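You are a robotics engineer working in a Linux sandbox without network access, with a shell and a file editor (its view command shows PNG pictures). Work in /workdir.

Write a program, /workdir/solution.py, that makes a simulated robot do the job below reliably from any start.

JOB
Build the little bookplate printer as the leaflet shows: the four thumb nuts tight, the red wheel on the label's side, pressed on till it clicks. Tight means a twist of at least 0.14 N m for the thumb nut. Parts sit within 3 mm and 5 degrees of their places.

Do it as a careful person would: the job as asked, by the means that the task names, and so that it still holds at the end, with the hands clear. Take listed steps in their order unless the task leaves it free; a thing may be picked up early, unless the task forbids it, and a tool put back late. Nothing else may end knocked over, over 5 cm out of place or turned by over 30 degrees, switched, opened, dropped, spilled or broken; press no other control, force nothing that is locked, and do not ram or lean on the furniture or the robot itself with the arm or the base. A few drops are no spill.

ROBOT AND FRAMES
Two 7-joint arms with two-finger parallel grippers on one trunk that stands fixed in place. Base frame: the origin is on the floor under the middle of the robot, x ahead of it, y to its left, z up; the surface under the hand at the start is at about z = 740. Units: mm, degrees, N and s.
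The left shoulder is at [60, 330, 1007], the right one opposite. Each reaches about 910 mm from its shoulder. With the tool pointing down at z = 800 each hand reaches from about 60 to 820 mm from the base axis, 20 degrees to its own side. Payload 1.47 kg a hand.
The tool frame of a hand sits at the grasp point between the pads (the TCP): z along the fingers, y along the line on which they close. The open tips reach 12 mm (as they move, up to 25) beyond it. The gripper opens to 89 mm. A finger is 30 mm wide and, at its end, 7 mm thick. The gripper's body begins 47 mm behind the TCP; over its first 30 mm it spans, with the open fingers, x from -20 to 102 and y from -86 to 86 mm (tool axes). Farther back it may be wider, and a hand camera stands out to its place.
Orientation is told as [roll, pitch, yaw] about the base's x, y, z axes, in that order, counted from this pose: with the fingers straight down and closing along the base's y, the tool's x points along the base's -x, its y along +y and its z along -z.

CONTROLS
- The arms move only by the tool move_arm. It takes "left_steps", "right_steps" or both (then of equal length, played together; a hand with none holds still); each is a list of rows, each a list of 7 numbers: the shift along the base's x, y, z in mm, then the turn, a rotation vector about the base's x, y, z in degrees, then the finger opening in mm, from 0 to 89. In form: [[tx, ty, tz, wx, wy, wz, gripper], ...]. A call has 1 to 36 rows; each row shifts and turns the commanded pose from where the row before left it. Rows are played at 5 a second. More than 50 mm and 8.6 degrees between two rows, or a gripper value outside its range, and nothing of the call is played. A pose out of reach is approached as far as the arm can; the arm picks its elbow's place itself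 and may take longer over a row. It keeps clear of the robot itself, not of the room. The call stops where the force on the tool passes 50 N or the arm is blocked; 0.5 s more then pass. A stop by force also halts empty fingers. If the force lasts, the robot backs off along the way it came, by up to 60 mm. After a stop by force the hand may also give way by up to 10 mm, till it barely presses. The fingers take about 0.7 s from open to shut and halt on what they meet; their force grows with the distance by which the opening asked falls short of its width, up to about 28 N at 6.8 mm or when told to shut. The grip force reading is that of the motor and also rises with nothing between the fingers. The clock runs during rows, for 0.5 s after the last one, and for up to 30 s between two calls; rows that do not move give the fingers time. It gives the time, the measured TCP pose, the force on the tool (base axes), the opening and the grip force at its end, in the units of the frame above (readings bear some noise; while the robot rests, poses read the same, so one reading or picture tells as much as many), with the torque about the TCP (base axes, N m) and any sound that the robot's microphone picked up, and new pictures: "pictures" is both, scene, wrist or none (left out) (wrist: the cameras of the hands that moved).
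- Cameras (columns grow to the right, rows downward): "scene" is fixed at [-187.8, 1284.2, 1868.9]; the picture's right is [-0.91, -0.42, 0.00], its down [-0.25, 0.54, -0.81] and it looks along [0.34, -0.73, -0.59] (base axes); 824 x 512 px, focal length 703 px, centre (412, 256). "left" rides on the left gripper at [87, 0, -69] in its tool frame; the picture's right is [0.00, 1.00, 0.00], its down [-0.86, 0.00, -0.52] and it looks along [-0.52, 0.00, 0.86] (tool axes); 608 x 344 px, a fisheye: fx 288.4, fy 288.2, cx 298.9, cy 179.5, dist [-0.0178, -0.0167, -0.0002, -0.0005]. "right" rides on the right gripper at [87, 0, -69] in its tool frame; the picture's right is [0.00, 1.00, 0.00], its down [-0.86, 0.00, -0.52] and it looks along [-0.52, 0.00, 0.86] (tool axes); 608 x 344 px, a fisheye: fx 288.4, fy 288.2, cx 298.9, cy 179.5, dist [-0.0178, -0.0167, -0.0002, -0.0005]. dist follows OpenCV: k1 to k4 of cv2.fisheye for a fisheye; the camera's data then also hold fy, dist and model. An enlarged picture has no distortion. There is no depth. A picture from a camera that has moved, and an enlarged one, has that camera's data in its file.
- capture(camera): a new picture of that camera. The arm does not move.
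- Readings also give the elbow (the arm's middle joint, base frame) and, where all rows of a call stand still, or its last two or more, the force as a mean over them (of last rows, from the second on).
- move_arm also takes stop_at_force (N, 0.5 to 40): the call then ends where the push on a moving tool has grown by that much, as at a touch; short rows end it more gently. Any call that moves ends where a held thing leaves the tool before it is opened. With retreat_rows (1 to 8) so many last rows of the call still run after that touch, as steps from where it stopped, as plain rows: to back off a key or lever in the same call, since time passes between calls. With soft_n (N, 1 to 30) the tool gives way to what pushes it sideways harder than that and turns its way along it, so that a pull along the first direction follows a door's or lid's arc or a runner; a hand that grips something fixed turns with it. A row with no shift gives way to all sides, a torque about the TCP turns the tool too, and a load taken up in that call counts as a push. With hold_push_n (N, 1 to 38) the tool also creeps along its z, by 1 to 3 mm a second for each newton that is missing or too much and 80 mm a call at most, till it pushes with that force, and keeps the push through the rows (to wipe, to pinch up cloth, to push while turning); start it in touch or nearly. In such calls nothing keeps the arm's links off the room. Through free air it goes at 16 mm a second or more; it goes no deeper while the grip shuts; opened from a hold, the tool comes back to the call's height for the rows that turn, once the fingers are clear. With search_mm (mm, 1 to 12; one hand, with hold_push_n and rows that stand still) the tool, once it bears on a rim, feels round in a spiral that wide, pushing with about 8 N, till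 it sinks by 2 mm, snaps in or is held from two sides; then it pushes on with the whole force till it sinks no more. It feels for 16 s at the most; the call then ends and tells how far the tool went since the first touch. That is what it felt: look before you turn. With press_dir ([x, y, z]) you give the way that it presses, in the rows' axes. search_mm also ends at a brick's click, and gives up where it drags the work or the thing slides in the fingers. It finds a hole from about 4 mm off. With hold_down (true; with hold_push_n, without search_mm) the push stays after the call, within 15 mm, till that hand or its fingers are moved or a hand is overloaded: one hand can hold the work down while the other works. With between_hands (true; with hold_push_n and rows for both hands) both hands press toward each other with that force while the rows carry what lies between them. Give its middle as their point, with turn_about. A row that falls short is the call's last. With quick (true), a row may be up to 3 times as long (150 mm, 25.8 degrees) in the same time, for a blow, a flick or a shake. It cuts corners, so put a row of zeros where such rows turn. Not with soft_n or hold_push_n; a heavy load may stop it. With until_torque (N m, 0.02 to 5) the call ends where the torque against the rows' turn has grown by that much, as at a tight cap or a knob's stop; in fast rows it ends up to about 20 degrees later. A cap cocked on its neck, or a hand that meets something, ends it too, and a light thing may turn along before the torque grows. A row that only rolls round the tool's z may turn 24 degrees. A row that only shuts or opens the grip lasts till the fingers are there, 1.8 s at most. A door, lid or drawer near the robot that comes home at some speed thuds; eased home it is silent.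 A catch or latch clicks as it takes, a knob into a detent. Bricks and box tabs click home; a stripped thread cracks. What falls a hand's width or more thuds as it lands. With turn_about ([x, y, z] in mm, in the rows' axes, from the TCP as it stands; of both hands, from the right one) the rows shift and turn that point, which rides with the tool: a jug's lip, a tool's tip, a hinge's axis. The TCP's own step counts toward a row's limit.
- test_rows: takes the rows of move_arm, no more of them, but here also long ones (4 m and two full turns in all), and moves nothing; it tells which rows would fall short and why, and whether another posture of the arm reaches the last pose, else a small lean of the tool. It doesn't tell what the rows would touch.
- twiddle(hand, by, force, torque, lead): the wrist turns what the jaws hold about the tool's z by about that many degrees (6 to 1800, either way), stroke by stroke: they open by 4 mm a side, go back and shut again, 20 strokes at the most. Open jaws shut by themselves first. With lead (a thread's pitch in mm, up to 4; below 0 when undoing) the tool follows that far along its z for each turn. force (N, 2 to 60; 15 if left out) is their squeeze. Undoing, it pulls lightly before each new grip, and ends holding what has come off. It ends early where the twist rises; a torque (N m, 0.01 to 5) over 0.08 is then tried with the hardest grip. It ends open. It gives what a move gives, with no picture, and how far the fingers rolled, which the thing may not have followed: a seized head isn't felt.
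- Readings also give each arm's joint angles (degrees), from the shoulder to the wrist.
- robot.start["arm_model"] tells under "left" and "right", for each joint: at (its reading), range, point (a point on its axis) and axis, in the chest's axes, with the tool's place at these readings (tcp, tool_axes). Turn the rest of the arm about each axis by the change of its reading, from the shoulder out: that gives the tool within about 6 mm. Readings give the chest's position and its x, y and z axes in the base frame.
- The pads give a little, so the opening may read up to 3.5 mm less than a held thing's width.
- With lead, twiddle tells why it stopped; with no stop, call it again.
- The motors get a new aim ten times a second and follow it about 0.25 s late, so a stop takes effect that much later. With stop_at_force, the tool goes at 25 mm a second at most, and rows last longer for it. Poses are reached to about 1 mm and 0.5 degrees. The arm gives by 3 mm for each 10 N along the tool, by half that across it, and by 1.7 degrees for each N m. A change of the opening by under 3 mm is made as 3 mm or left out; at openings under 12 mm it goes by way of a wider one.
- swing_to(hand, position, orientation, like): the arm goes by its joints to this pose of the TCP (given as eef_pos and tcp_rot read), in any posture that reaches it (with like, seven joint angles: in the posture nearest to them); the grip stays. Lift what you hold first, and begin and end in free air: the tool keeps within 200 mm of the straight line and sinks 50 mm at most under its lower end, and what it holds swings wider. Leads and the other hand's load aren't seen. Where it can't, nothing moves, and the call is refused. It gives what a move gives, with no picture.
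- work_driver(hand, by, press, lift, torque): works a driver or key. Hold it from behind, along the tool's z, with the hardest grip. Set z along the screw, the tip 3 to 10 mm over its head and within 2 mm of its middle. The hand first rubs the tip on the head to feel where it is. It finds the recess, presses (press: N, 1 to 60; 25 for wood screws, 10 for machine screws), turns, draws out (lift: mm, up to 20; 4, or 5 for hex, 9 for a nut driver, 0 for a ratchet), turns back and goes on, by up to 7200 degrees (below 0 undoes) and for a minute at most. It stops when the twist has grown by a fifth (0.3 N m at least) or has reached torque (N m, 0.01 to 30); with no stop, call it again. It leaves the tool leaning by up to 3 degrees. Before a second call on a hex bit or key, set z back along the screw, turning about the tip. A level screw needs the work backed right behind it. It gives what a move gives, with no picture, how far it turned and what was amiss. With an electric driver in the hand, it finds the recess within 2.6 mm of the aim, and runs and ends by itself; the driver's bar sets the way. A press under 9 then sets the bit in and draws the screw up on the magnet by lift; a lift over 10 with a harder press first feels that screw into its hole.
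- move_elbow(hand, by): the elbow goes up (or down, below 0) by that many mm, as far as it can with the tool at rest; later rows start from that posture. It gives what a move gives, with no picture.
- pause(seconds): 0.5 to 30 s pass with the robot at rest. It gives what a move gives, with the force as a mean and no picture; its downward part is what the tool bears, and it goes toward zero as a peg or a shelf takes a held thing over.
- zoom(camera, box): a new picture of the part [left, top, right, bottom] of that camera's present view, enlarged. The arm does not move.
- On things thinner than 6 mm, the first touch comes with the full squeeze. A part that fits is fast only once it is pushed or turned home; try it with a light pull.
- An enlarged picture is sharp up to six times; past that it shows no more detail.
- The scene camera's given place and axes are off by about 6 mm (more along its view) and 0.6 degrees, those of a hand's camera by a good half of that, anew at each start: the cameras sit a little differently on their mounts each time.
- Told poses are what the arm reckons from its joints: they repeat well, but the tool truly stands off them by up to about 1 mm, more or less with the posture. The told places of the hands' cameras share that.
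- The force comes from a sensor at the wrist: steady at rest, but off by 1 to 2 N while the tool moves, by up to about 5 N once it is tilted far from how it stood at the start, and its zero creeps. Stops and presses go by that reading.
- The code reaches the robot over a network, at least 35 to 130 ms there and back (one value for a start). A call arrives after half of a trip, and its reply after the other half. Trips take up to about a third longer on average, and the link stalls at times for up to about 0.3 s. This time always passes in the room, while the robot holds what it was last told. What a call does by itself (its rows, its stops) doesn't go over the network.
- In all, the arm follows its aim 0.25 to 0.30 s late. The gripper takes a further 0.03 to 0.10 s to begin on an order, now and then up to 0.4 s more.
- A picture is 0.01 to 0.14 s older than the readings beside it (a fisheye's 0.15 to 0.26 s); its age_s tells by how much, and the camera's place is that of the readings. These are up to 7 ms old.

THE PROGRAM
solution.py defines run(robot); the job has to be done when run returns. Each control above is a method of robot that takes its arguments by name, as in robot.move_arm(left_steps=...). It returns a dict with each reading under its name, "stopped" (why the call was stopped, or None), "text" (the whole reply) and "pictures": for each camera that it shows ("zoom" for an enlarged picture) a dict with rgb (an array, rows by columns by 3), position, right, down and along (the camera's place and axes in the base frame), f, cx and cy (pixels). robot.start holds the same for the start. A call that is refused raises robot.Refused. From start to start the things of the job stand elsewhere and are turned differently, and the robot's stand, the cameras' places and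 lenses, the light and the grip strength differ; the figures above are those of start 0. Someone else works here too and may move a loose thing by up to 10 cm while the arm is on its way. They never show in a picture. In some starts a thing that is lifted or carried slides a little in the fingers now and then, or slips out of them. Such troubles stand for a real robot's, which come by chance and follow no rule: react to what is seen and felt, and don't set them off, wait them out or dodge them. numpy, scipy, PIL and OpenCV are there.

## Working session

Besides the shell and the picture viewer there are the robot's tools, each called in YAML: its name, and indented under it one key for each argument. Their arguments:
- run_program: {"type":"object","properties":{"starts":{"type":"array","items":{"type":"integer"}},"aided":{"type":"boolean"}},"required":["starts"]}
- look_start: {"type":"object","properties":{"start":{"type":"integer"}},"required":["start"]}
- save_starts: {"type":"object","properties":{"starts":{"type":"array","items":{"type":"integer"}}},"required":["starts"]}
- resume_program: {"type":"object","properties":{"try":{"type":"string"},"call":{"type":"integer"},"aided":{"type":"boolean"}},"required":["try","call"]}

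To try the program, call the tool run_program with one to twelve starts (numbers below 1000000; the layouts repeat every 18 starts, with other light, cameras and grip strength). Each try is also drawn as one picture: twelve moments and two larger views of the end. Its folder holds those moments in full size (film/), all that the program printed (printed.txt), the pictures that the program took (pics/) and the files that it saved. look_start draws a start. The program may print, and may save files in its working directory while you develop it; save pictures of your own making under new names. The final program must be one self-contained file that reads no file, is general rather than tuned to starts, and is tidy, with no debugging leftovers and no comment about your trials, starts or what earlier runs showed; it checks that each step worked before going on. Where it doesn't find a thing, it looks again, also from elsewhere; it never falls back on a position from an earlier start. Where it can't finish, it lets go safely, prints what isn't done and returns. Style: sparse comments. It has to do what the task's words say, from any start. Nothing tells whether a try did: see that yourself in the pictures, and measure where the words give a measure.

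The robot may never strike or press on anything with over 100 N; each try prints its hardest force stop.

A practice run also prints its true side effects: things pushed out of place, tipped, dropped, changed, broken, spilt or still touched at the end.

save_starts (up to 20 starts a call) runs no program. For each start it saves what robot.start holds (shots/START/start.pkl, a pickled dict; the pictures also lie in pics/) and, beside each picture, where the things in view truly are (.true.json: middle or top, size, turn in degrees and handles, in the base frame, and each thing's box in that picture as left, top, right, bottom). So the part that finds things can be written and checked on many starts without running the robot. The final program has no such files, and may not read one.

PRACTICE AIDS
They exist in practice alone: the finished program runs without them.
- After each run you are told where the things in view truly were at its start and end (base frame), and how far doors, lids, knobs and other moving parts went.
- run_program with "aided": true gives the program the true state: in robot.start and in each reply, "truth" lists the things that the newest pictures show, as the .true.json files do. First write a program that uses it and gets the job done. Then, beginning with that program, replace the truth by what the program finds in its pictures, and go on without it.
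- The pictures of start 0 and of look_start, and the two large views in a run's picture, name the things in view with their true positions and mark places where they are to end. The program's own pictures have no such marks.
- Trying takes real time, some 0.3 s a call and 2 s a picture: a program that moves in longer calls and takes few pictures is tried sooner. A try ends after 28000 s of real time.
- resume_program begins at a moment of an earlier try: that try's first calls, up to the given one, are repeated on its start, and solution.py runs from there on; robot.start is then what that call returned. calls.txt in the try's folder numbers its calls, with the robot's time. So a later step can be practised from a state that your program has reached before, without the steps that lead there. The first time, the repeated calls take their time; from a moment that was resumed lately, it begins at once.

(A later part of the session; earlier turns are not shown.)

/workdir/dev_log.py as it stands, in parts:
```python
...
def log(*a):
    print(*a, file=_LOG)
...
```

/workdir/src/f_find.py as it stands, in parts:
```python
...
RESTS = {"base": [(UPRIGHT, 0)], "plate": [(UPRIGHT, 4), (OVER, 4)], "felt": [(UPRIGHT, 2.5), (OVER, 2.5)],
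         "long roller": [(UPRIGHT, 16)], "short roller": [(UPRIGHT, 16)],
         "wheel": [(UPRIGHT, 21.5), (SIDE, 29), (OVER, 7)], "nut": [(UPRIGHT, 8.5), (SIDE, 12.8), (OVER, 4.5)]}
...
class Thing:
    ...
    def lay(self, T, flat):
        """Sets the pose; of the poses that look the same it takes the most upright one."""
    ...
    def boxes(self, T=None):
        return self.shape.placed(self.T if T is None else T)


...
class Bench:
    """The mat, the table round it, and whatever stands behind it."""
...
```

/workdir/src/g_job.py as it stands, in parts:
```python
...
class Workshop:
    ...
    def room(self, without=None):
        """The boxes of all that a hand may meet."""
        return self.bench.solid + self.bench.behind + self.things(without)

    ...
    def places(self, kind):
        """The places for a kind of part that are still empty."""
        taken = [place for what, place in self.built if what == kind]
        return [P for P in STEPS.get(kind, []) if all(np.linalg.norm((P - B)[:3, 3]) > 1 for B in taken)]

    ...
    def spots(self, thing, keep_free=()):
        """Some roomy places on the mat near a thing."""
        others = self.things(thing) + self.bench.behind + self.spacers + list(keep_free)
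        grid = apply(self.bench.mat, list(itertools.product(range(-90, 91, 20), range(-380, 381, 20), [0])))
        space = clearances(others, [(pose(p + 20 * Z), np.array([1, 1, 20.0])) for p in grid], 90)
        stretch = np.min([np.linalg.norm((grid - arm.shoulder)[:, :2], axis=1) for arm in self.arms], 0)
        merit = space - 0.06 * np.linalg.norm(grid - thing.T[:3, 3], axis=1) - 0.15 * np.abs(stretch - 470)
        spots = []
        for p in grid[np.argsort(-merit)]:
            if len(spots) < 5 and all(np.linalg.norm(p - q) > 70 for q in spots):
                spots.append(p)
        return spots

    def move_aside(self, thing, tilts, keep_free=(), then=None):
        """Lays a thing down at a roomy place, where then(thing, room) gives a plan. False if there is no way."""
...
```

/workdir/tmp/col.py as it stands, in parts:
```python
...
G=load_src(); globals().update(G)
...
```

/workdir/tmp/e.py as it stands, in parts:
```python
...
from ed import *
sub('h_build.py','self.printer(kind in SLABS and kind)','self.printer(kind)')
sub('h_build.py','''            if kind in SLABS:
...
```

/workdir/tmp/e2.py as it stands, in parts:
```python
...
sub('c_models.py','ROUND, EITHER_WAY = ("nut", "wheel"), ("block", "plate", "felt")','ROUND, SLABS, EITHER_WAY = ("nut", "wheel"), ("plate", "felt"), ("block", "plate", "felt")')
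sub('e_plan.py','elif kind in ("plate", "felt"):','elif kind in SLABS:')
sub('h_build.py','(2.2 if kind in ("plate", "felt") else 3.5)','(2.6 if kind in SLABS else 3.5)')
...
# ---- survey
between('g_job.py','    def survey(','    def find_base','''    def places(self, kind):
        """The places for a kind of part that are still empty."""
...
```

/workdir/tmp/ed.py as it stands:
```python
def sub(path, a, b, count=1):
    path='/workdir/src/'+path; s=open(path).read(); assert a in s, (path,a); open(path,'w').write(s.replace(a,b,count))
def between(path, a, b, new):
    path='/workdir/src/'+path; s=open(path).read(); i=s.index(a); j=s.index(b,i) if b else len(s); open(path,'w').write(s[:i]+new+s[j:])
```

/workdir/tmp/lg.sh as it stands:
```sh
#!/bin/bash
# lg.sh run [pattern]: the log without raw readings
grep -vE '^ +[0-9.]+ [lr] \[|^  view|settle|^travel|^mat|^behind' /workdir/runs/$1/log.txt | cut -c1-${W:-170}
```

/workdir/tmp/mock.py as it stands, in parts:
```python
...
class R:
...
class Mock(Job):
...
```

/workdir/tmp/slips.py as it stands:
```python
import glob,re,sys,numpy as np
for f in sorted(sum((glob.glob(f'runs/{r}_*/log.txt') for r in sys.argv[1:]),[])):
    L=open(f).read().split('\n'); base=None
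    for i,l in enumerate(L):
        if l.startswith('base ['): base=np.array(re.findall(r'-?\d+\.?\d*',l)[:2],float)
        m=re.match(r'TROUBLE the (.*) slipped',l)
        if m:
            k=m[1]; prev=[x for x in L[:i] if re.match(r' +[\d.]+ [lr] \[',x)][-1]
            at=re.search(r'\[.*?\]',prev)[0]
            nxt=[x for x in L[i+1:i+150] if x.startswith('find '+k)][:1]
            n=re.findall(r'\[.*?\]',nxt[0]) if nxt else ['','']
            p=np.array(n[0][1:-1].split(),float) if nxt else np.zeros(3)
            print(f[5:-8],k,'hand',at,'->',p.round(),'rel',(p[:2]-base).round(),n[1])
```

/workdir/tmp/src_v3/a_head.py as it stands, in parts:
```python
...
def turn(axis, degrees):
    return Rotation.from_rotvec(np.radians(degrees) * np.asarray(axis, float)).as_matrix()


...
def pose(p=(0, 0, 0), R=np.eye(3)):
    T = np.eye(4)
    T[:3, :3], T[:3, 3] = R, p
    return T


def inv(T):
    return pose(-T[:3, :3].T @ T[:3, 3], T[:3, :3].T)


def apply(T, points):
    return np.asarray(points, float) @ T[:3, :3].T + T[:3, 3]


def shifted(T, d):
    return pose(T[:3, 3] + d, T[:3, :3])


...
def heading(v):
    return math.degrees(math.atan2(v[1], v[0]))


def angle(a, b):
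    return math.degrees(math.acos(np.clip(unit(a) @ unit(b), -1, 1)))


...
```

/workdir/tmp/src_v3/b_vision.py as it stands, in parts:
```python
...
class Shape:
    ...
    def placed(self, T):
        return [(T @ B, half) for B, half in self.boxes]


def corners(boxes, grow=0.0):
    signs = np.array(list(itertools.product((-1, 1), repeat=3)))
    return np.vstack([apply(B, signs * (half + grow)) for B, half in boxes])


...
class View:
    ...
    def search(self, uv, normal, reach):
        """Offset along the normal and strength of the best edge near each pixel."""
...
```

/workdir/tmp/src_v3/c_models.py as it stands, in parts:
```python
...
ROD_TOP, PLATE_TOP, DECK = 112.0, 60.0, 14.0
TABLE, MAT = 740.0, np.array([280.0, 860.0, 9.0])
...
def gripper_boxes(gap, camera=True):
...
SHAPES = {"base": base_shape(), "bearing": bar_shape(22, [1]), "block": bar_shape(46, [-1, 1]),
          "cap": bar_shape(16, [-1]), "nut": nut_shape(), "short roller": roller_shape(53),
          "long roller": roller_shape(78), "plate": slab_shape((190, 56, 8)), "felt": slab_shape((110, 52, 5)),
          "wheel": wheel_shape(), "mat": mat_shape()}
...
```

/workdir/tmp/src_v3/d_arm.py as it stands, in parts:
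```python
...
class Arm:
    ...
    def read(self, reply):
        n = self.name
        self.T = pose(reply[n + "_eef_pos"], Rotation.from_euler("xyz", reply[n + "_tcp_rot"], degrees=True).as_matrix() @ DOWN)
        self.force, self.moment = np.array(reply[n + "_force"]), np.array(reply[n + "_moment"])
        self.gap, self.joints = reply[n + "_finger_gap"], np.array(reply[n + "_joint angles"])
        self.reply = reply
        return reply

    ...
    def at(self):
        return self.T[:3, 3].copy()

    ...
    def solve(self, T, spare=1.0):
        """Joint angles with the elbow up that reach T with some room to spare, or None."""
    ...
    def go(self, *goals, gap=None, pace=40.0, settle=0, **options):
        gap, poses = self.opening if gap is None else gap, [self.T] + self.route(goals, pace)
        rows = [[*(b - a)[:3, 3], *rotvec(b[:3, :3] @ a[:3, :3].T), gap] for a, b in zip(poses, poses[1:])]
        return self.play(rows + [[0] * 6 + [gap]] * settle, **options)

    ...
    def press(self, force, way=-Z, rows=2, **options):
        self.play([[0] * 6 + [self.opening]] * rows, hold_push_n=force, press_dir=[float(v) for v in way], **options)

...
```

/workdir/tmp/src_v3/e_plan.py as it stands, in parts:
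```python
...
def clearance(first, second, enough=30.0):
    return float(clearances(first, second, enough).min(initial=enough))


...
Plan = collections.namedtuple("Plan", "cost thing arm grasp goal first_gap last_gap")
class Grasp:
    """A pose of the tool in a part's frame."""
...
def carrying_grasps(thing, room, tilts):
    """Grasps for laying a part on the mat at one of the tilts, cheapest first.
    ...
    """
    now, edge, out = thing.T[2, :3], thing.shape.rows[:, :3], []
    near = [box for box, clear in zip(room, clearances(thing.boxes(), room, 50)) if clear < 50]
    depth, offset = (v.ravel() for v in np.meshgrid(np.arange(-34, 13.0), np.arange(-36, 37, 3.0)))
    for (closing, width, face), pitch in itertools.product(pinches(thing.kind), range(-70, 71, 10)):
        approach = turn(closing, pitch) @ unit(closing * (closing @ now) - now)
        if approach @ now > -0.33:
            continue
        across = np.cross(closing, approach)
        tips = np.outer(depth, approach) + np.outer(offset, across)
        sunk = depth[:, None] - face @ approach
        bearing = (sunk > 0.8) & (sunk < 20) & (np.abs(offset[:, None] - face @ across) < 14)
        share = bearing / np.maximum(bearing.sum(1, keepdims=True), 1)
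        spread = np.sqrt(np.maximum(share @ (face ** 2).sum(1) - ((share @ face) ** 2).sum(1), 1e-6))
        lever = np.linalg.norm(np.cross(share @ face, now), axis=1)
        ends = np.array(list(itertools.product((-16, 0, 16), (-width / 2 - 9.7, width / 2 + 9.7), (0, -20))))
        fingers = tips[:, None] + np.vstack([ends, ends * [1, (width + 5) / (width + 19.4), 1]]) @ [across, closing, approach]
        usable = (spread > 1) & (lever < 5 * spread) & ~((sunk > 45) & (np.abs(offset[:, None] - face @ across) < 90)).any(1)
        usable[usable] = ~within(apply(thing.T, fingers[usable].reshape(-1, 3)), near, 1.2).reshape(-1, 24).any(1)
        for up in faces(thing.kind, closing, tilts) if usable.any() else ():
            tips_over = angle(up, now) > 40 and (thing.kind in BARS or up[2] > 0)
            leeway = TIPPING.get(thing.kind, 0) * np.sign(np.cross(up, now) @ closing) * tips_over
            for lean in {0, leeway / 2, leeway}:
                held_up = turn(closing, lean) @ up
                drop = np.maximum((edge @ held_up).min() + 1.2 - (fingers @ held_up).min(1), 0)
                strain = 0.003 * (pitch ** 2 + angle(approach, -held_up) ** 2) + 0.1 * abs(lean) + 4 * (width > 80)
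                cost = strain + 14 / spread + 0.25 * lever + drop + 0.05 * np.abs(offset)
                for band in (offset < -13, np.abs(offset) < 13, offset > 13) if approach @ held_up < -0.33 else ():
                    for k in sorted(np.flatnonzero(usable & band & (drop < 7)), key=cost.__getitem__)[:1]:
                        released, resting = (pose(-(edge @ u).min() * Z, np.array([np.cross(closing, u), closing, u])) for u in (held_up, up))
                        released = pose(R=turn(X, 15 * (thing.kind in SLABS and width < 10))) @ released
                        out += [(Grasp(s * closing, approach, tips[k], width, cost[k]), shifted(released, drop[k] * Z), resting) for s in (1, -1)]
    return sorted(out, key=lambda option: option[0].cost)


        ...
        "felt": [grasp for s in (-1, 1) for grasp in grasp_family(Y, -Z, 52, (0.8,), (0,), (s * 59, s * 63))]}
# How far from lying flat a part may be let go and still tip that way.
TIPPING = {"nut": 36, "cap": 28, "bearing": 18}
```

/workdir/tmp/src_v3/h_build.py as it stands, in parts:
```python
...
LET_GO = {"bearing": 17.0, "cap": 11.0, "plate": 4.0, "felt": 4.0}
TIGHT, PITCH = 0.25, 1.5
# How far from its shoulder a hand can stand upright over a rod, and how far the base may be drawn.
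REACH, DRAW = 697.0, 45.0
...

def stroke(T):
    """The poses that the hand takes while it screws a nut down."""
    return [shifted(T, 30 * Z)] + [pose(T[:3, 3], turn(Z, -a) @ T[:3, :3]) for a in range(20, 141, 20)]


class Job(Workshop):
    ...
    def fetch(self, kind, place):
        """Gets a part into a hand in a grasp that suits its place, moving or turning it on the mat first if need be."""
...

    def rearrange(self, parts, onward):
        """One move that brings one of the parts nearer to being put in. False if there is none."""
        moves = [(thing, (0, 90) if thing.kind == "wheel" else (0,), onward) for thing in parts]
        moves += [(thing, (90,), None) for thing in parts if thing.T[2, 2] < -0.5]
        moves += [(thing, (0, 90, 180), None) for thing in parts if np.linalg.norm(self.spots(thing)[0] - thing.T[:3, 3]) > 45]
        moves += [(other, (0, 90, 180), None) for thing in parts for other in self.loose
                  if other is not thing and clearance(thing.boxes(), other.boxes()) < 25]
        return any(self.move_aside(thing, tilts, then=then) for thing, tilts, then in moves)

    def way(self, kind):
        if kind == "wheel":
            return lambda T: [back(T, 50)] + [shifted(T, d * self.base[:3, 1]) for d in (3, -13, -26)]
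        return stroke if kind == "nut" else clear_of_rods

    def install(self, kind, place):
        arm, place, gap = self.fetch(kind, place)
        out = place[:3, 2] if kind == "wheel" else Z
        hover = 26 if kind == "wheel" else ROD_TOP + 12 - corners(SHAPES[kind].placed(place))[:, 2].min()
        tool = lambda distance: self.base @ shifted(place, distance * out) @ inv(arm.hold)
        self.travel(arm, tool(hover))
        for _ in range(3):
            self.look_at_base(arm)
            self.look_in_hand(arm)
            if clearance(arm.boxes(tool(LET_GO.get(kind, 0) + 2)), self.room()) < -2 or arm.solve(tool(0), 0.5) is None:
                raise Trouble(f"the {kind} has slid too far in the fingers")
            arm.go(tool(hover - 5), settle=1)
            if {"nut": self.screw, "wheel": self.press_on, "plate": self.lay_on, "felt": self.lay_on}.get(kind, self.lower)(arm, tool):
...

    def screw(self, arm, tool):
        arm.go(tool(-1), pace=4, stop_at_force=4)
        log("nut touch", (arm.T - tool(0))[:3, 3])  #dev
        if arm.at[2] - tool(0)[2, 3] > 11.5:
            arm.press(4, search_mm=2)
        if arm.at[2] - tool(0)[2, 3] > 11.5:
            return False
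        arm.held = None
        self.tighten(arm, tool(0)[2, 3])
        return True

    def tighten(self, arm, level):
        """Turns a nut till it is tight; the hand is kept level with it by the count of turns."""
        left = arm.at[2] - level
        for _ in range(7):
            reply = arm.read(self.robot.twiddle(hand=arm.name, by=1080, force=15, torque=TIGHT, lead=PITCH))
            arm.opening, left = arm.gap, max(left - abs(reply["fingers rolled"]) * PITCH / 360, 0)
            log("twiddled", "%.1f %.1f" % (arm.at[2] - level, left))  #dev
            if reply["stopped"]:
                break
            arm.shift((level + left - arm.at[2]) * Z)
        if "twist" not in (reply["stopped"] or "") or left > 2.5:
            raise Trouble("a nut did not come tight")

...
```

```bash
cd /workdir && W=150 tmp/lg.sh 032_start3009 | grep -v "^confirm\|^calib" | awk '/STATE cap2/{f=1} f' | sed -n '1,200p' | grep -B14 -A6 "does not go in" | cut -c1-130 | head -60; W=150 tmp/lg.sh 032_start3007 | grep -v "^confirm" | grep -B8 -A6 "base is not where"
```

```text
look nut [405.69 339.77 757.5 ] [-0.21 -0.31  0.  ] [ 0.  0. -0.] 0.95 True
TROUBLE the fingers missed the nut
find nut False [421.73 262.68 757.5 ] [-0. -0.  1.] merit 1.81 filled 0.77 share 0.93 True 1047
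plan nut ('2.7', array([356.15, 113.23, 757.5 ]), 'left', array([ 0.  ,  0.  , 20.11]), array([ 0.,  0., -1.]), (39.5, 39.5), 150)
look nut [355.8  112.69 757.5 ] [-0.36 -0.54  0.  ] [-0.  0.  0.] 0.95 True
base [484.42 -10.44 748.92] [  0.     0.06 -90.15] 0.83
in hand nut [ 0.11 -0.04 -0.71] [-0.17 -0.17  0.  ] 0.88
nut touch [-0.12 -0.12 12.31]
base [484.21 -10.31 748.88] [ -0.     0.06 -90.15] 0.82
in hand nut [ 0.05 -0.01 -0.03] [-0.13  0.15 -0.  ] 0.87
nut touch [ 0.11  0.5  11.94]
base [484.13 -10.42 748.93] [  0.     0.05 -90.19] 0.80
in hand nut [-0.    0.01  0.  ] [-0.1  0.  -0. ] 0.89
nut touch [ 0.68  0.15 11.93]
TROUBLE the nut does not go in
find nut False [480.38 368.68 757.5 ] [0. 0. 1.] merit 1.79 filled 0.72 share 0.97 True 1115
plan nut ('2.7', array([480.38, 368.68, 757.5 ]), 'left', array([ 0.  ,  0.  , 20.11]), array([ 0.,  0., -1.]), (39.5, 39.5), 150)
look nut [479.88 368.81 757.5 ] [-0.49  0.12  0.  ] [-0.  0.  0.] 0.95 True
TROUBLE the nut slipped out of the fingers
find nut False [486.06 328.94 757.5 ] [0. 0. 1.] merit 1.70 filled 0.66 share 0.95 True 1129
plan nut ('2.7', array([486.06, 328.94, 757.5 ]), 'left', array([ 0.  ,  0.  , 20.11]), array([ 0.,  0., -1.]), (39.5, 39.5), 150)
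swing right [ -70.1  -39.8   29.   131.1   18.1   85.3 -138.7]
look nut [485.41 329.08 757.5 ] [-0.65  0.14  0.  ] [-0.  0. -0.] 0.94 True
base [484.14 -10.21 748.91] [  0.01   0.05 -90.17] 0.83
in hand nut [1.22 0.05 1.18] [-0.02  0.56  0.  ] 0.96
nut touch [ 0.73 -0.26 13.01]
base [484.22 -10.13 748.88] [ -0.     0.05 -90.16] 0.82
in hand nut [-0.39  0.01  0.36] [-0.01 -0.45  0.  ] 0.95
nut touch [ 0.75 -0.63 12.36]
base [484.41 -10.36 748.93] [  0.01   0.06 -90.23] 0.79
in hand nut [-0.26 -0.    0.22] [-0.03 -0.31  0.  ] 0.92
nut touch [-0.    0.05 11.94]
TROUBLE the nut does not go in
find nut False [481.78 369.66 757.5 ] [0. 0. 1.] merit 1.79 filled 0.71 share 0.96 True 1106
plan nut ('2.7', array([481.78, 369.66, 757.5 ]), 'left', array([ 0.  ,  0.  , 20.11]), array([ 0.,  0., -1.]), (39.5, 39.5), 150)
look nut [481.51 369.95 757.5 ] [-0.27  0.29  0.  ] [-0.  0. -0.] 0.95 True
base [484.55 -10.23 748.86] [  0.     0.06 -90.17] 0.83
in hand nut [ 0.29  0.02 -0.73] [-0.06  0.02  0.  ] 0.96
nut touch [ 0.17  0.21 12.03]
in hand plate [-0.04  0.   -0.05] [-0.01 -0.06 -0.01] 0.99
lay on plate [-0.54  0.58  6.1 ]
base [536.39 -61.86 748.94] [ -0.    -0.   -90.14] 0.73
in hand plate [0.04 0.04 0.09] [-0.02  0.11 -0.02] 0.99
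base [536.08 -61.98 748.93] [ -0.01  -0.   -90.14] 0.85
in hand plate [-0.04 -0.02 -0.06] [ 0.01 -0.08 -0.01] 0.99
lay on plate [0.47 0.69 2.7 ]
base [537.21 -60.39 749.08] [  0.04  -0.04 -90.37] 0.49
TROUBLE the base is not where it was
find base False [535.98 -61.21 749.  ] [-0. -0.  1.] merit 0.63 filled 0.06 share 0.43 True 586
found in place plate [0.74 0.26 1.61]
base [536.95 -60.15 749.12] [  0.07  -0.01 -90.32] 0.53
check plate [0.59 0.45 0.01] [-0.   -0.01  0.32] 0.83
STATE plate1 clock 399.4
===== felt
```

```bash
cd /workdir && grep -h "nut touch" runs/027*/log.txt runs/03[012]*/log.txt | sed 's/.*\[//;s/\]//' | awk '{print int($3*2)/2}' | sort -n | uniq -c | tr -s ' ' | tr '\n' ';'; echo; grep "nut touch" runs/032_start3009/log.txt | sed 's/nut touch//' | tr '\n' ' '; echo; grep -B3 -A4 -m1 "nut touch" runs/032_start3009/log.txt | cut -c1-330; grep -A5 "nut touch \[ 0.17  0.21 12.03" runs/032_start3009/log.txt | cut -c1-330; sed -i 's/x.startswith(.find .+k)\]/x.startswith("find "+k) and x.count("[")>1]/' tmp/slips.py;  python3 tmp/slips.py 022 027 030 031 032 | tr -s ' '
```

```text
 1 6.5; 7 7; 52 7.5; 42 8; 4 8.5; 3 11.5; 4 12; 1 12.5; 2 13; 3 13.5; 3 14;
 [-0.12 -0.12 12.31]  [ 0.11  0.5  11.94]  [ 0.68  0.15 11.93]  [ 0.73 -0.26 13.01]  [ 0.75 -0.63 12.36]  [-0.    0.05 11.94]  [ 0.17  0.21 12.03]  [ 0.61 -0.14 13.54]  [-0.01  0.14  8.24]  [-0.26  0.1   8.65] 
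in hand nut [ 0.11 -0.04 -0.71] [-0.17 -0.17  0.  ] 0.88
    562.1 l [527.   19.8 891.9] yaw 149.9 [0.  0.2] F [-0.6  0.4 -0.3] M [-0.05 -0.1   0.02] gap 23.9 q [-95 -38 116 100  38  66 -21] 
    563.4 l [527.4  19.2 886.9] yaw 149.9 [-0.4 -0. ] F [-0.5  0.5  0.4] M [-0.08 -0.08  0.03] gap 23.9 q [-96 -39 117 100  38  66 -21] stopped in row 4 (left hand): the force on the tool changed by as much as was asked; the commanded pose now lies on the row's line, as far along as the tool got
nut touch [-0.12 -0.12 12.31]
    569.8 l [527.1  20.4 886.7] yaw 149.5 [0. 1.] F [-0.3  0.6  1. ] M [-0.06 -0.12  0.02] gap 23.9 q [-95 -39 116 101  39  64 -22] the left tool went since the first touch: [-0.6, 0.8, -0.2] | stopped in row 2 (left hand): it sank and bears again, or is held from two sides; the commanded pose is now the measured one
    571.2 l [526.7  20.1 896.2] yaw 149.5 [0. 1.] F [-0.7  0.3 -0.3] M [-0.04 -0.11  0.02] gap 23.9 q [-94 -38 115 101  38  65 -21] 
  view 95 left [526.7  20.1 896.2] 23.9
base [484.21 -10.31 748.88] [ -0.     0.06 -90.15] 0.82
nut touch [ 0.17  0.21 12.03]
    836.2 l [528.1  19.8 886.1] yaw 149.2 [0.1 0.5] F [ 0.9 -0.5  1.1] M [-0.02 -0.1   0.02] gap 23.9 q [-99 -35 122 101  34  63 -19] the left tool went since the first touch: [0.6, -0.2, -0.7] | stopped in row 2 (left hand): it sank and bears again, or is held from two sides; the commanded pose is now the measured one
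    897.4 l [527.8  20.  883.5] yaw -1.2 [-0.7 -0.2] F [-0.4  0.3  0.6] M [-0.05 -0.05  0.02] gap 37.2 q [-102  -33  127  102   30   61 -168] fingers rolled: 1050.0 | strokes: 7
twiddled 8.7 7.0
    898.2 l [528.   20.  881.3] yaw -1.2 [-0.7 -0.2] F [-0.2  0.1  0.7] M [-0.02 -0.03  0.02] gap 37.2 q [-102  -33  127  102   30   60 -168] 
    958.0 l [527.7  19.7 877.5] yaw 8.3 [0.2 0.6] F [-0.3  0.1  0.9] M [-0.03 -0.06  0.02] gap 37.2 q [-102  -35  125  100   32   62 -159] fingers rolled: 890.0 | strokes: 6
022_start15 cap hand [627.8 344.5 807.5] -> [628. 347. 757.] rel [-16. 419.] [ 0. -0. 1.]
030_start71 block hand [647.4 301.8 831. ] -> [648. 300. 772.] rel [ 13. 210.] [-0. 0. 1.]
030_start71 nut hand [575.2 231.7 855.8] -> [544. 257. 758.] rel [-91. 167.] [-0. 0. 1.]
030_start71 wheel hand [ 610.8 -234.5 807.3] -> [ 653. -289. 770.] rel [ 17. -381.] [-0. 0. 1.]
031_start1021 bearing hand [539.9 272. 815.9] -> [540. 271. 760.] rel [-45. 182.] [-0. 0. 1.]
031_start1021 nut hand [461.5 288.9 805.5] -> [460. 290. 758.] rel [-125. 200.] [-0. -0. 1.]
031_start1023 bearing hand [688.1 -76.2 878.7] -> [722. 40. 760.] rel [ 76. 115.] [-0. 0. 1.]
032_start1017 bearing hand [487.2 -4.5 916.1] -> [397. 92. 757.] rel [-54. 124.] [-0. -1. 0.]
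032_start3007 block hand [568.4 284.3 835. ] -> [575. 284. 772.] rel [ 41. 345.] [0. 0. 1.]
032_start3007 cap hand [530.8 53.9 881.4] -> [508. 113. 757.] rel [-28. 174.] [ 0. -0. 1.]
032_start3009 bearing hand [527.9 -9.4 871.6] -> [0. 0. 0.] rel [-485. 10.] 
032_start3009 nut hand [493.7 264.7 818.1] -> [486. 329. 758.] rel [ 2. 339.] [0. 0. 1.]
032_start3009 nut hand [458.5 170.7 820.3] -> [468. 227. 758.] rel [-17. 238.] [0. 0. 1.]
032_start3009 nut hand [455.8 122.9 855.5] -> [459. 160. 758.] rel [-26. 170.] [0. 0. 1.]
032_start4000 bearing hand [463.1 125.2 914.8] -> [484. 174. 788.] rel [ 4. 101.] [ 0.74 -0.01 0.67]
032_start4000 nut hand [441. 462.3 805.1] -> [426. 455. 758.] rel [-54. 381.] [0. 0. 1.]
032_start4000 nut hand [460.2 319.7 805.4] -> [444. 386. 758.] rel [-36. 312.] [0. 0. 1.]
032_start4003 bearing hand [527.7 49.3 878.2] -> [513. 64. 760.] rel [-71. 124.] [-0. -0. 1.]
032_start4006 block hand [568.1 314. 828.7] -> [567. 314. 772.] rel [-15. 185.] [-0. -0. 1.]
032_start4006 nut hand [374.3 359.9 803. ] -> [372. 360. 753.] rel [-210. 231.] [-1. 0. -0.]
```

```bash
cd /workdir && python3 - <<'EOF'
import glob,re
for f in sorted(glob.glob('runs/027*/log.txt')+glob.glob('runs/03[012]*/log.txt')):
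    L=open(f).read().split('\n')
    for i,l in enumerate(L):
        if l.startswith('nut touch') and float(re.findall(r'-?\d+\.?\d*',l)[2])>10:
            out=[]
            for x in L[i+1:i+14]:
                if x.startswith(('base','STATE','TROUBLE')): break
                m=re.search(r'first touch: (\[.*?\])',x); 
                if m: out.append('search '+m[1]+(' sank' if 'it sank' in x else ' '+x.split('hand):')[-1][:40]))
                m=re.search(r'rolled: (\S+)',x)
                if m: out.append(m[1])
                if x.startswith('twiddled'): out.append(x[8:])
            print(f[5:-8],l[9:],*out)
EOF
grep -E "^(nut touch|in hand nut|look nut|plan nut|base|  view|STATE nut)" runs/032_start3009/log.txt | tail -42 | cut -c1-110 | grep -v "^  view.* 88.[0-9]$" | head -30; grep -n "nut" src/c_models.py
```

```text
027_start57  [-0.07 -0.47 13.79] search [-0.9, 0.4, -0.5] sank 1080.0  5.2 3.3 910.0  -0.9 0.0 140.0  0.3 0.0
027_start58  [ 0.71  0.42 13.65] search [-0.4, -0.3, 0.0]     899.4 l [524.1  43.3 884.3] yaw 148. 1080.0  2.5 4.0 910.0  0.8 0.2 182.0  -2.7 0.0
027_start58  [-0.23  0.51 13.35] search [-1.1, 0.5, -0.7]     1117.7 l [436.6 104.6 882.3] yaw 145 1050.0  4.2 3.5 900.0  -1.4 0.0 213.0  -1.4 0.0
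030_start68  [ 0.18 -0.16 14.12] search [-0.8, 0.0, -5.2] sank 1080.0  4.4 4.4 910.0  0.9 0.6 138.0  -1.3 0.0
030_start68  [-0.37 -0.01 12.35] search [-0.8, -0.5, -0.3] sank 881.0  4.0 3.3 890.0  -0.4 0.0 392.0  -1.7 0.0
030_start70  [ 0.2  -0.34 14.01] search [-1.3, 1.3, -5.9] sank 1080.0  3.5 3.4 910.0  0.5 0.0 140.0  -0.7 0.0
032_start2017  [-0.22 -0.61 14.47] search [0.1, -0.1, 0.0] sank 1080.0  4.4 3.9 1030.0  -1.2 0.0
032_start3009  [-0.12 -0.12 12.31] search [-0.6, 0.8, -0.2] sank
032_start3009  [ 0.11  0.5  11.94] search [-0.2, 0.0, 0.1] sank
032_start3009  [ 0.68  0.15 11.93] search [1.2, 0.3, -0.2] sank
032_start3009  [ 0.73 -0.26 13.01] search [0.0, -0.4, -0.1] sank
032_start3009  [ 0.75 -0.63 12.36] search [-0.6, -0.3, 0.2] sank
032_start3009  [-0.    0.05 11.94] search [1.4, -0.1, -0.2] sank
032_start3009  [ 0.17  0.21 12.03] search [0.6, -0.2, -0.7] sank 1050.0  8.7 7.0 890.0  2.7 3.3 543.0  1.1 1.0
032_start3009  [ 0.61 -0.14 13.54] search [0.0, 0.0, 0.0] sank 1040.0  5.8 3.9 900.0  1.6 0.2 213.0  -1.7 0.0
032_start4003  [-0.25  0.51 12.95] search [-0.3, -0.9, -5.0] sank 1080.0  4.1 3.1 900.0  0.6 0.0 148.0  -0.3 0.0
plan nut ('2.8', array([467.69, 227.39, 757.5 ]), 'left', array([ 0.  ,  0.  , 20.11]), array([ 0.,  0., -1.])
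  view 159 left [467.8 227.8 847.7] 39.6
look nut [467.41 227.37 757.5 ] [-0.28 -0.02  0.  ] [0. 0. 0.] 0.90 True
plan nut ('2.8', array([458.68, 160.2 , 757.5 ]), 'left', array([ 0.  ,  0.  , 20.11]), array([ 0.,  0., -1.])
  view 170 left [459.1 159.7 847.2] 39.2
look nut [458.17 160.21 757.5 ] [-0.51  0.    0.  ] [-0.  0.  0.] 0.95 True
  view 171 left [442.   19.8 898.4] 26.0
base [485.21 -10.39 749.04] [  0.01   0.02 -90.26] 0.87
  view 172 left [442.   19.8 898.4] 26.0
in hand nut [ 0.54  0.05 -0.94] [ 0.19 -0.08 -0.  ] 0.98
nut touch [-0.26  0.1   8.65]
STATE nut4 clock 1675.9
  view 173 left [ 435.3 -358.2  811.6] 72.4
  view 174 left [369.2  -7.7 841.4] 57.3
base [486.04  -9.49 748.76] [  0.     0.   -90.07] 0.85
  view 175 left [369.2  -7.7 841.4] 57.3
base [487.18 -10.52 748.89] [  0.02  -0.07 -90.27] 0.73
base [486.78 -10.18 748.94] [ -0.    -0.04 -90.2 ] 0.77
57:def nut_shape():
127:          "cap": bar_shape(16, [-1]), "nut": nut_shape(), "short roller": roller_shape(53),
131:ROUND, SLABS, EITHER_WAY = ("nut", "wheel"), ("plate", "felt"), ("block", "plate", "felt")
```

```bash
cd /workdir && python3 - <<'EOF'
import sys; sys.path.insert(0,'tmp')
from ed import *
between('h_build.py',"    def screw(self, arm, tool):","    def tighten(",'''    def screw(self, arm, tool):
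        left = lambda: arm.at[2] - tool(0)[2, 3]
        arm.go(tool(-1), pace=4, stop_at_force=4)
        log("nut touch", (arm.T - tool(0))[:3, 3])  #dev
        if left() > THREAD + 3:
            arm.press(4, search_mm=2)
            log("nut searched", (arm.T - tool(0))[:3, 3])  #dev
            if left() > THREAD + (4.5 if "two sides" in arm.reply["text"] else 3):
                return False
        arm.held = None
        self.tighten(arm, tool(0)[2, 3])
        return True

''')
sub('h_build.py',"        left = arm.at[2] - level\n","        left = min(arm.at[2] - level, THREAD)\n")
sub('h_build.py',"TIGHT, PITCH = 0.25, 1.5\n","# The twist that the nuts are given, and the pitch and the length of their thread.\nTIGHT, PITCH, THREAD = 0.25, 1.5, 8.5\n")
EOF
cat > tmp/mc.py <<'EOF'
"""Dry run of fetch() for parts that lie anyhow. usage: mc.py seed n kind[:rest,..] ..."""
import sys,time; sys.path[:0]=['/workdir','/workdir/tmp']
ARGS=sys.argv[1:]; sys.argv=sys.argv[:1]
src=open('tmp/mock.py').read().split('for S in [int(a)')[0]
exec(src)
import glob,collections
VERB='-v' in ARGS; ARGS=[a for a in ARGS if a!='-v']
asides=[]
def lg(*a):
    if a[0]=='aside':
        asides.append(a)
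    if VERB and a[0] in('aside','plan'): print('     ',*a)
G['log']=lg
Arm.swing=lambda self,T: (setattr(self,'T',T),setattr(self,'joints',self.solve(T)))
def load(path):
    d=pickle.load(open(path,'rb')); r=R()
    job = Mock.__new__(Mock); job.__dict__.update(d); job.robot, job.memo, job.arms, job.failures = r, {}, [], (Trouble,)
    for x in d["arms"]:
        a = Arm.__new__(Arm); a.__dict__.update(x); a.robot, a.held = r, None; job.arms.append(a)
    job.bench = Bench.__new__(Bench); job.bench.__dict__.update(d["bench"]); job.loose = [Thing(*t) for t in d["loose"]]
    return job
BEFORE={'bearing':['bearing1'],'short roller':['bearing2'],'block':['short_roller1','block1'],'plate':['block2'],'felt':['plate1'],'long roller':['felt1'],'cap':['long_roller1','cap1'],'nut':['cap2','nut1','nut2','nut3'],'wheel':['nut4']}
RUNS=sorted(os.path.dirname(p) for r in ('027','030','031','032') for p in glob.glob(f'runs/{r}_*/state_wheel1.pkl'))
def case(spec,seed):
    kind,_,rests=spec.partition(':'); rng=np.random.default_rng(seed)
    run=RUNS[rng.integers(len(RUNS))]; st=rng.choice(BEFORE[kind]); job=JOB[0]=load(f'{run}/state_{st}.pkl')
    parts=[t for t in job.loose if t.kind==kind]; th=parts[0]
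    for t in parts[1:]: job.loose.remove(t)
    rests,_,where=rests.partition(':')
    k=int(rng.choice(rests.split(','))) if rests else rng.integers(len(RESTS[kind])); rest,h=RESTS[kind][k]
    for _ in range(3000):
        p=th.T[:3,3]+rng.uniform(0,1)*(job.base-th.T)[:3,3]+rng.normal(size=3)*45
        if where=='deck': p=apply(job.base,rng.uniform(-1,1,3)*[100,55,0])
        T=pose([*p[:2],0],turn(Z,rng.uniform(0,360))@rest)
        q=apply(inv(job.bench.mat),T[:3,3]); out=(np.abs(q)-MAT/2)[:2].max()
        if out>25 or abs(out)<10 or (out>0 and q[0]>0): continue
        T[2,3]=job.bench.top+h-(MAT[2] if out>0 else 0)+(DECK if where=='deck' else 0)
        if clearance(SHAPES[kind].placed(shifted(T,1.2*Z)),job.room(th))>0.6: break
    else: return None
    th.lay(T,True); job.now=kind+'0'; warned.clear(); asides.clear(); t=time.time(); ok=True
    try: job.fetch(kind,job.places(kind)[0])
    except Trouble as e: ok=False
    return ok,len(asides),time.time()-t,f'{spec} seed {seed} {run[5:]} {st} rest {k} at {T[:3,3].round()} rel {apply(inv(job.base),T[:3,3]).round()[:2]} up {T[2,:3].round(1)} yaw {heading(T[:3,0]):.0f}'
if __name__=='__main__':
    if not VERB: warn=lambda *a:None
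    seed,n=int(ARGS[0]),int(ARGS[1])
    for spec in ARGS[2:]:
        res=[]
        for s in range(seed,seed+n):
            r=case(spec,s)
            if r is None: continue
            res.append(r)
            if not r[0] and sum(not x[0] for x in res)<=4: print('  FAIL',r[1],'%.0fs'%r[2],r[3],flush=True)
        print(spec,'ok %d/%d'%(sum(r[0] for r in res),len(res)),'asides',sorted(collections.Counter(r[1] for r in res if r[0]).items()),'time mean %.0f max %.0f'%(np.mean([r[2] for r in res]),max(r[2] for r in res)),flush=True)
EOF
export OMP_NUM_THREADS=1; (timeout 560 python3 tmp/mc.py 0 20 bearing:1,2 bearing:3 cap:1,2 > tmp/o1.txt 2>&1 & timeout 560 python3 tmp/mc.py 0 20 block:1,2 nut:1 nut:2 > tmp/o2.txt 2>&1; wait); cat tmp/o1.txt tmp/o2.txt | cut -c1-190
```

```text
bearing:1,2 ok 20/20 asides [(1, 9), (2, 10), (3, 1)] time mean 8 max 12
  FAIL 0 2s bearing:3 seed 14 027_start64 bearing1 rest 3 at [654. 208. 760.] rel [-80.  72.] up [ 0.  0. -1.] yaw 101
bearing:3 ok 19/20 asides [(2, 18), (3, 1)] time mean 7 max 11
cap:1,2 ok 20/20 asides [(1, 15), (2, 5)] time mean 7 max 11
  FAIL 0 0s block:1,2 seed 12 031_start2019 short_roller1 rest 2 at [503. 372. 757.] rel [-382.   18.] up [ 0. -1.  0.] yaw -165
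block:1,2 ok 19/20 asides [(1, 16), (2, 3)] time mean 3 max 7
  FAIL 0 0s nut:1 seed 13 032_start4003 nut3 rest 1 at [550.  68. 762.] rel [-127.  -37.] up [0. 1. 0.] yaw 103
  FAIL 0 0s nut:1 seed 16 031_start1021 nut2 rest 1 at [654. 319. 762.] rel [-229.   68.] up [0. 1. 0.] yaw 8
nut:1 ok 18/20 asides [(1, 15), (2, 3)] time mean 3 max 5
  FAIL 1 1s nut:2 seed 0 032_start4001 nut2 rest 2 at [581. 308. 753.] rel [-268.  -55.] up [ 0.  0. -1.] yaw -31
  FAIL 0 0s nut:2 seed 1 031_start1009 nut2 rest 2 at [518. 133. 753.] rel [-192.  -17.] up [ 0.  0. -1.] yaw -90
  FAIL 1 1s nut:2 seed 2 032_start4001 nut1 rest 2 at [494.  14. 753.] rel [  26. -141.] up [ 0.  0. -1.] yaw -98
  FAIL 1 1s nut:2 seed 3 032_start4000 cap2 rest 2 at [398. 368. 753.] rel [-295.  -81.] up [ 0.  0. -1.] yaw 156
nut:2 ok 0/20 asides [] time mean 1 max 2
```

```bash
cd /workdir && sed -n 50,75p src/c_models.py; grep -n "def gripper_boxes" -A22 src/c_models.py; grep -n "def tip" -A4 src/c_models.py; export OMP_NUM_THREADS=1; python3 tmp/mc.py -v 0 3 nut:2 | cut -c1-200
```

```text
        shape.ring((a * 30.1, 0, s * half), 4.8, s * Z, 20, mark=1)
        if s in notches:
            shape.line((a * 6.6, -7, s * half), (a * 6.6, 7, s * half), s * Z, s * Z, 1.5, mark=3)
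            shape.ring((0, a * 8, s * half), 6.5, a * Y, 12, arc=(-75, 75), u=-s * Z, mark=1)
    return shape


def nut_shape():
    """The origin is the middle of the head; the collar is below it."""
    shape = Shape()
    for s in (-1, 1):
        shape.ring((0, 0, s * 4.5), 12.8, s * Z, 36, solid=True)
    shape.side((0, 0, -4), (0, 0, 4), 12.8, 1.2)
    shape.ring((0, 0, 4.5), 4.3, Z, 24, mark=1)
    shape.ring((0, 0, -8.5), 4.3, -Z, 24, mark=1)
    shape.ring((0, 0, -8.5), 8.0, -Z, 30, solid=True, mark=1)
    shape.side((0, 0, -8.2), (0, 0, -4.8), 8.0, 1.0, mark=1)
    shape.boxes = [(pose(R=turn(Z, a)), np.array([12.5, 5.2, 4.5])) for a in (0, 45, 90, 135)]
    return shape


def roller_shape(reach):
    """The axis is x; the stub at +x ends at reach."""
    shape = Shape()
    for s, end in ((-1, 53), (1, reach)):
        shape.ring((s * 32.8, 0, 0), 15.8, s * X, 36, solid=True)
31:def gripper_boxes(gap, camera=True):
32-    end, y = tip(gap), gap / 2
33-    boxes = [span((-23, -50, -70), (23, 50, -45)), span((-34, -47, -140), (34, 47, -70))]
34-    for s in (-1, 1):
35-        boxes += [span((-16, s * y, end - 42), (16, s * (y + 7.2), end)),
36-                  span((-9, s * y, end - 42), (9, s * (y + 13), end - 10)),
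37-                  span((-13, s * (y + 3), end - 60), (13, s * (y + 24), end - 36)),
38-                  span((-10, s * (y + 20), end - 76), (10, s * (50 + 0.84 * y), end - 50))]
39-    if camera:
40-        boxes += [span((-54, -17, -122), (-30, 17, -78)), span((-48, -48, -260), (48, 48, -140)),
41-                  span((20, -14, -128), (80, 14, -47)), (pose((96, 0, -80), turn(Y, -31)), np.array([14, 17, 13.0]))]
42-    return boxes
43-
44-
45-def bar_shape(height, notches):
46-    shape, half = Shape(), height / 2
47-    shape.block((0, 0, 0), (84, 16, height), 1.5, bevel=0.15,
48-                keep=lambda p: (abs(p[:, 0]) > 7.4) | ~np.isin(np.sign(p[:, 2]), notches))
49-    for s, a in itertools.product((-1, 1), repeat=2):
50-        shape.ring((a * 30.1, 0, s * half), 4.8, s * Z, 20, mark=1)
51-        if s in notches:
52-            shape.line((a * 6.6, -7, s * half), (a * 6.6, 7, s * half), s * Z, s * Z, 1.5, mark=3)
53-            shape.ring((0, a * 8, s * half), 6.5, a * Y, 12, arc=(-75, 75), u=-s * Z, mark=1)
10:def tip(gap):
11-    """How far the finger tips reach beyond the TCP."""
12-    return float(np.interp(gap, [0, 16, 26, 32, 40, 50, 58, 70, 89], [24.3, 25.2, 25.1, 24.7, 24.0, 22.7, 21.0, 18.4, 12.2]))
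13-
14-
      plan nut None
      aside nut [580.7 308.4 753.5] [-0.  0. -1.] -> [530.6 321.1 753.5] [ 0.  0. -1.] [ 0.  0. -1.] 11.4 6.7 left 25.5 pitch 0 0
      plan nut None
  FAIL 1 1s nut:2 seed 0 032_start4001 nut2 rest 2 at [581. 308. 753.] rel [-268.  -55.] up [ 0.  0. -1.] yaw -31
      plan nut None
  FAIL 0 0s nut:2 seed 1 031_start1009 nut2 rest 2 at [518. 133. 753.] rel [-192.  -17.] up [ 0.  0. -1.] yaw -90
      plan nut None
      aside nut [493.6  13.7 753.5] [-0. -0. -1.] -> [510.5 221.2 753.5] [ 0.  0. -1.] [ 0.  0. -1.] 11.5 6.7 left 25.5 pitch 0 0
      plan nut None
  FAIL 1 1s nut:2 seed 2 032_start4001 nut1 rest 2 at [494.  14. 753.] rel [  26. -141.] up [ 0.  0. -1.] yaw -98
nut:2 ok 0/3 asides [] time mean 1 max 1
```

```bash
cd /workdir && python3 - <<'EOF'
import sys; sys.path.insert(0,'tmp')
from ed import *
f='e_plan.py'
between(f,"            tips_over = angle(up, now) > 40","            for lean in","""            leeway = TIPPING.get(thing.kind, (0, 0))[int(up[2] < 0.5)] * np.sign(np.cross(up, now) @ closing) * (angle(up, now) > 40)
""")
between(f,"                        out += [(Grasp(s * closing","    return sorted(out","""                        for grasp in (Grasp(s * closing, approach, tips[k], width, cost[k]) for s in (1, -1)):
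                            height = max(drop[k], 1.5 - apply(released @ grasp.G, hand)[:, 2].min())
                            grasp.cost += height - drop[k]
                            out += [(grasp, shifted(released, height * Z), resting)] if height < 7 else []
""")
sub(f,"        across = np.cross(closing, approach)\n        tips =","        across, hand = np.cross(closing, approach), corners(gripper_boxes(min(89, width + 5)))\n        tips =")
between(f,"# How far from lying flat",None,'''# How far from standing upright, and from lying on its side, a part may be let go and still tip that way.
TIPPING = {"nut": (36, 12), "cap": (28, 28), "bearing": (26, 36), "block": (10, 0)}
''')
sub('g_job.py',"if len(spots) < 5 and all(np.linalg.norm(p - q) > 70 for q in spots):","if len(spots) < 12 and all(np.linalg.norm(p - q) > 70 for q in spots):")
between('h_build.py',"    def rearrange(self","    def way(self",'''    def rearrange(self, parts, onward):
        """One move that brings one of the parts nearer to being put in. False if there is none."""
        fallen = [thing for thing in parts if thing.T[2, 2] < 0.5]
        moves = [(thing, (0, 90) if thing.kind == "wheel" else (0,), onward) for thing in parts]
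        moves += [(thing, (tilt(thing) - 90,), None) for thing in fallen]
        moves += [(thing, (tilt(thing),), self.righting()) for thing in fallen]
        moves += [(thing, (0, 90, 180), None) for thing in parts if np.linalg.norm(self.spots(thing)[0] - thing.T[:3, 3]) > 45]
        moves += [(other, (0, 90, 180), None) for thing in parts for other in self.loose
                  if other is not thing and clearance(thing.boxes(), other.boxes()) < 25]
        return any(self.move_aside(thing, tilts, then=then) for thing, tilts, then in moves)

    def righting(self):
        """A planner that tells whether a fallen part can be taken so as to turn it up by a quarter."""
        grasps = {}

        def planner(thing, room):
            key = np.rint(thing.T[2, :3]).astype(int).tobytes()
            if key not in grasps:
                grasps[key] = [option[0] for option in carrying_grasps(thing, self.bench.solid, (tilt(thing) - 90,))]
            for grasp, arm in itertools.product(grasps[key][:20], self.arms):
                taking = self.taking(arm, thing, grasp, room)
                if taking:
                    return Plan(grasp.cost + taking[0], *[None] * 6)
        return planner

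''')
sub('h_build.py',"def stroke(T):","def tilt(thing):\n    return 90 * round(angle(thing.T[:3, 2], Z) / 90)\n\n\ndef stroke(T):")
EOF
export OMP_NUM_THREADS=1; (timeout 570 python3 tmp/mc.py 0 20 bearing:1,2 bearing:3  > tmp/o1.txt 2>&1 & timeout 570 python3 tmp/mc.py 0 20 nut:2 block:1,2 nut:1  > tmp/o2.txt 2>&1; wait); cat tmp/o1.txt tmp/o2.txt | cut -c1-190
```

```text
bearing:1,2 ok 20/20 asides [(1, 12), (2, 7), (3, 1)] time mean 8 max 16
  FAIL 0 2s bearing:3 seed 14 027_start64 bearing1 rest 3 at [654. 208. 760.] rel [-80.  72.] up [ 0.  0. -1.] yaw 101
bearing:3 ok 19/20 asides [(2, 18), (3, 1)] time mean 7 max 13
nut:2 ok 20/20 asides [(2, 20)] time mean 4 max 8
block:1,2 ok 20/20 asides [(1, 16), (2, 4)] time mean 3 max 7
  FAIL 0 1s nut:1 seed 13 032_start4003 nut3 rest 1 at [550.  68. 762.] rel [-127.  -37.] up [0. 1. 0.] yaw 103
  FAIL 0 1s nut:1 seed 16 031_start1021 nut2 rest 1 at [654. 319. 762.] rel [-229.   68.] up [0. 1. 0.] yaw 8
nut:1 ok 18/20 asides [(1, 15), (2, 3)] time mean 2 max 6
```

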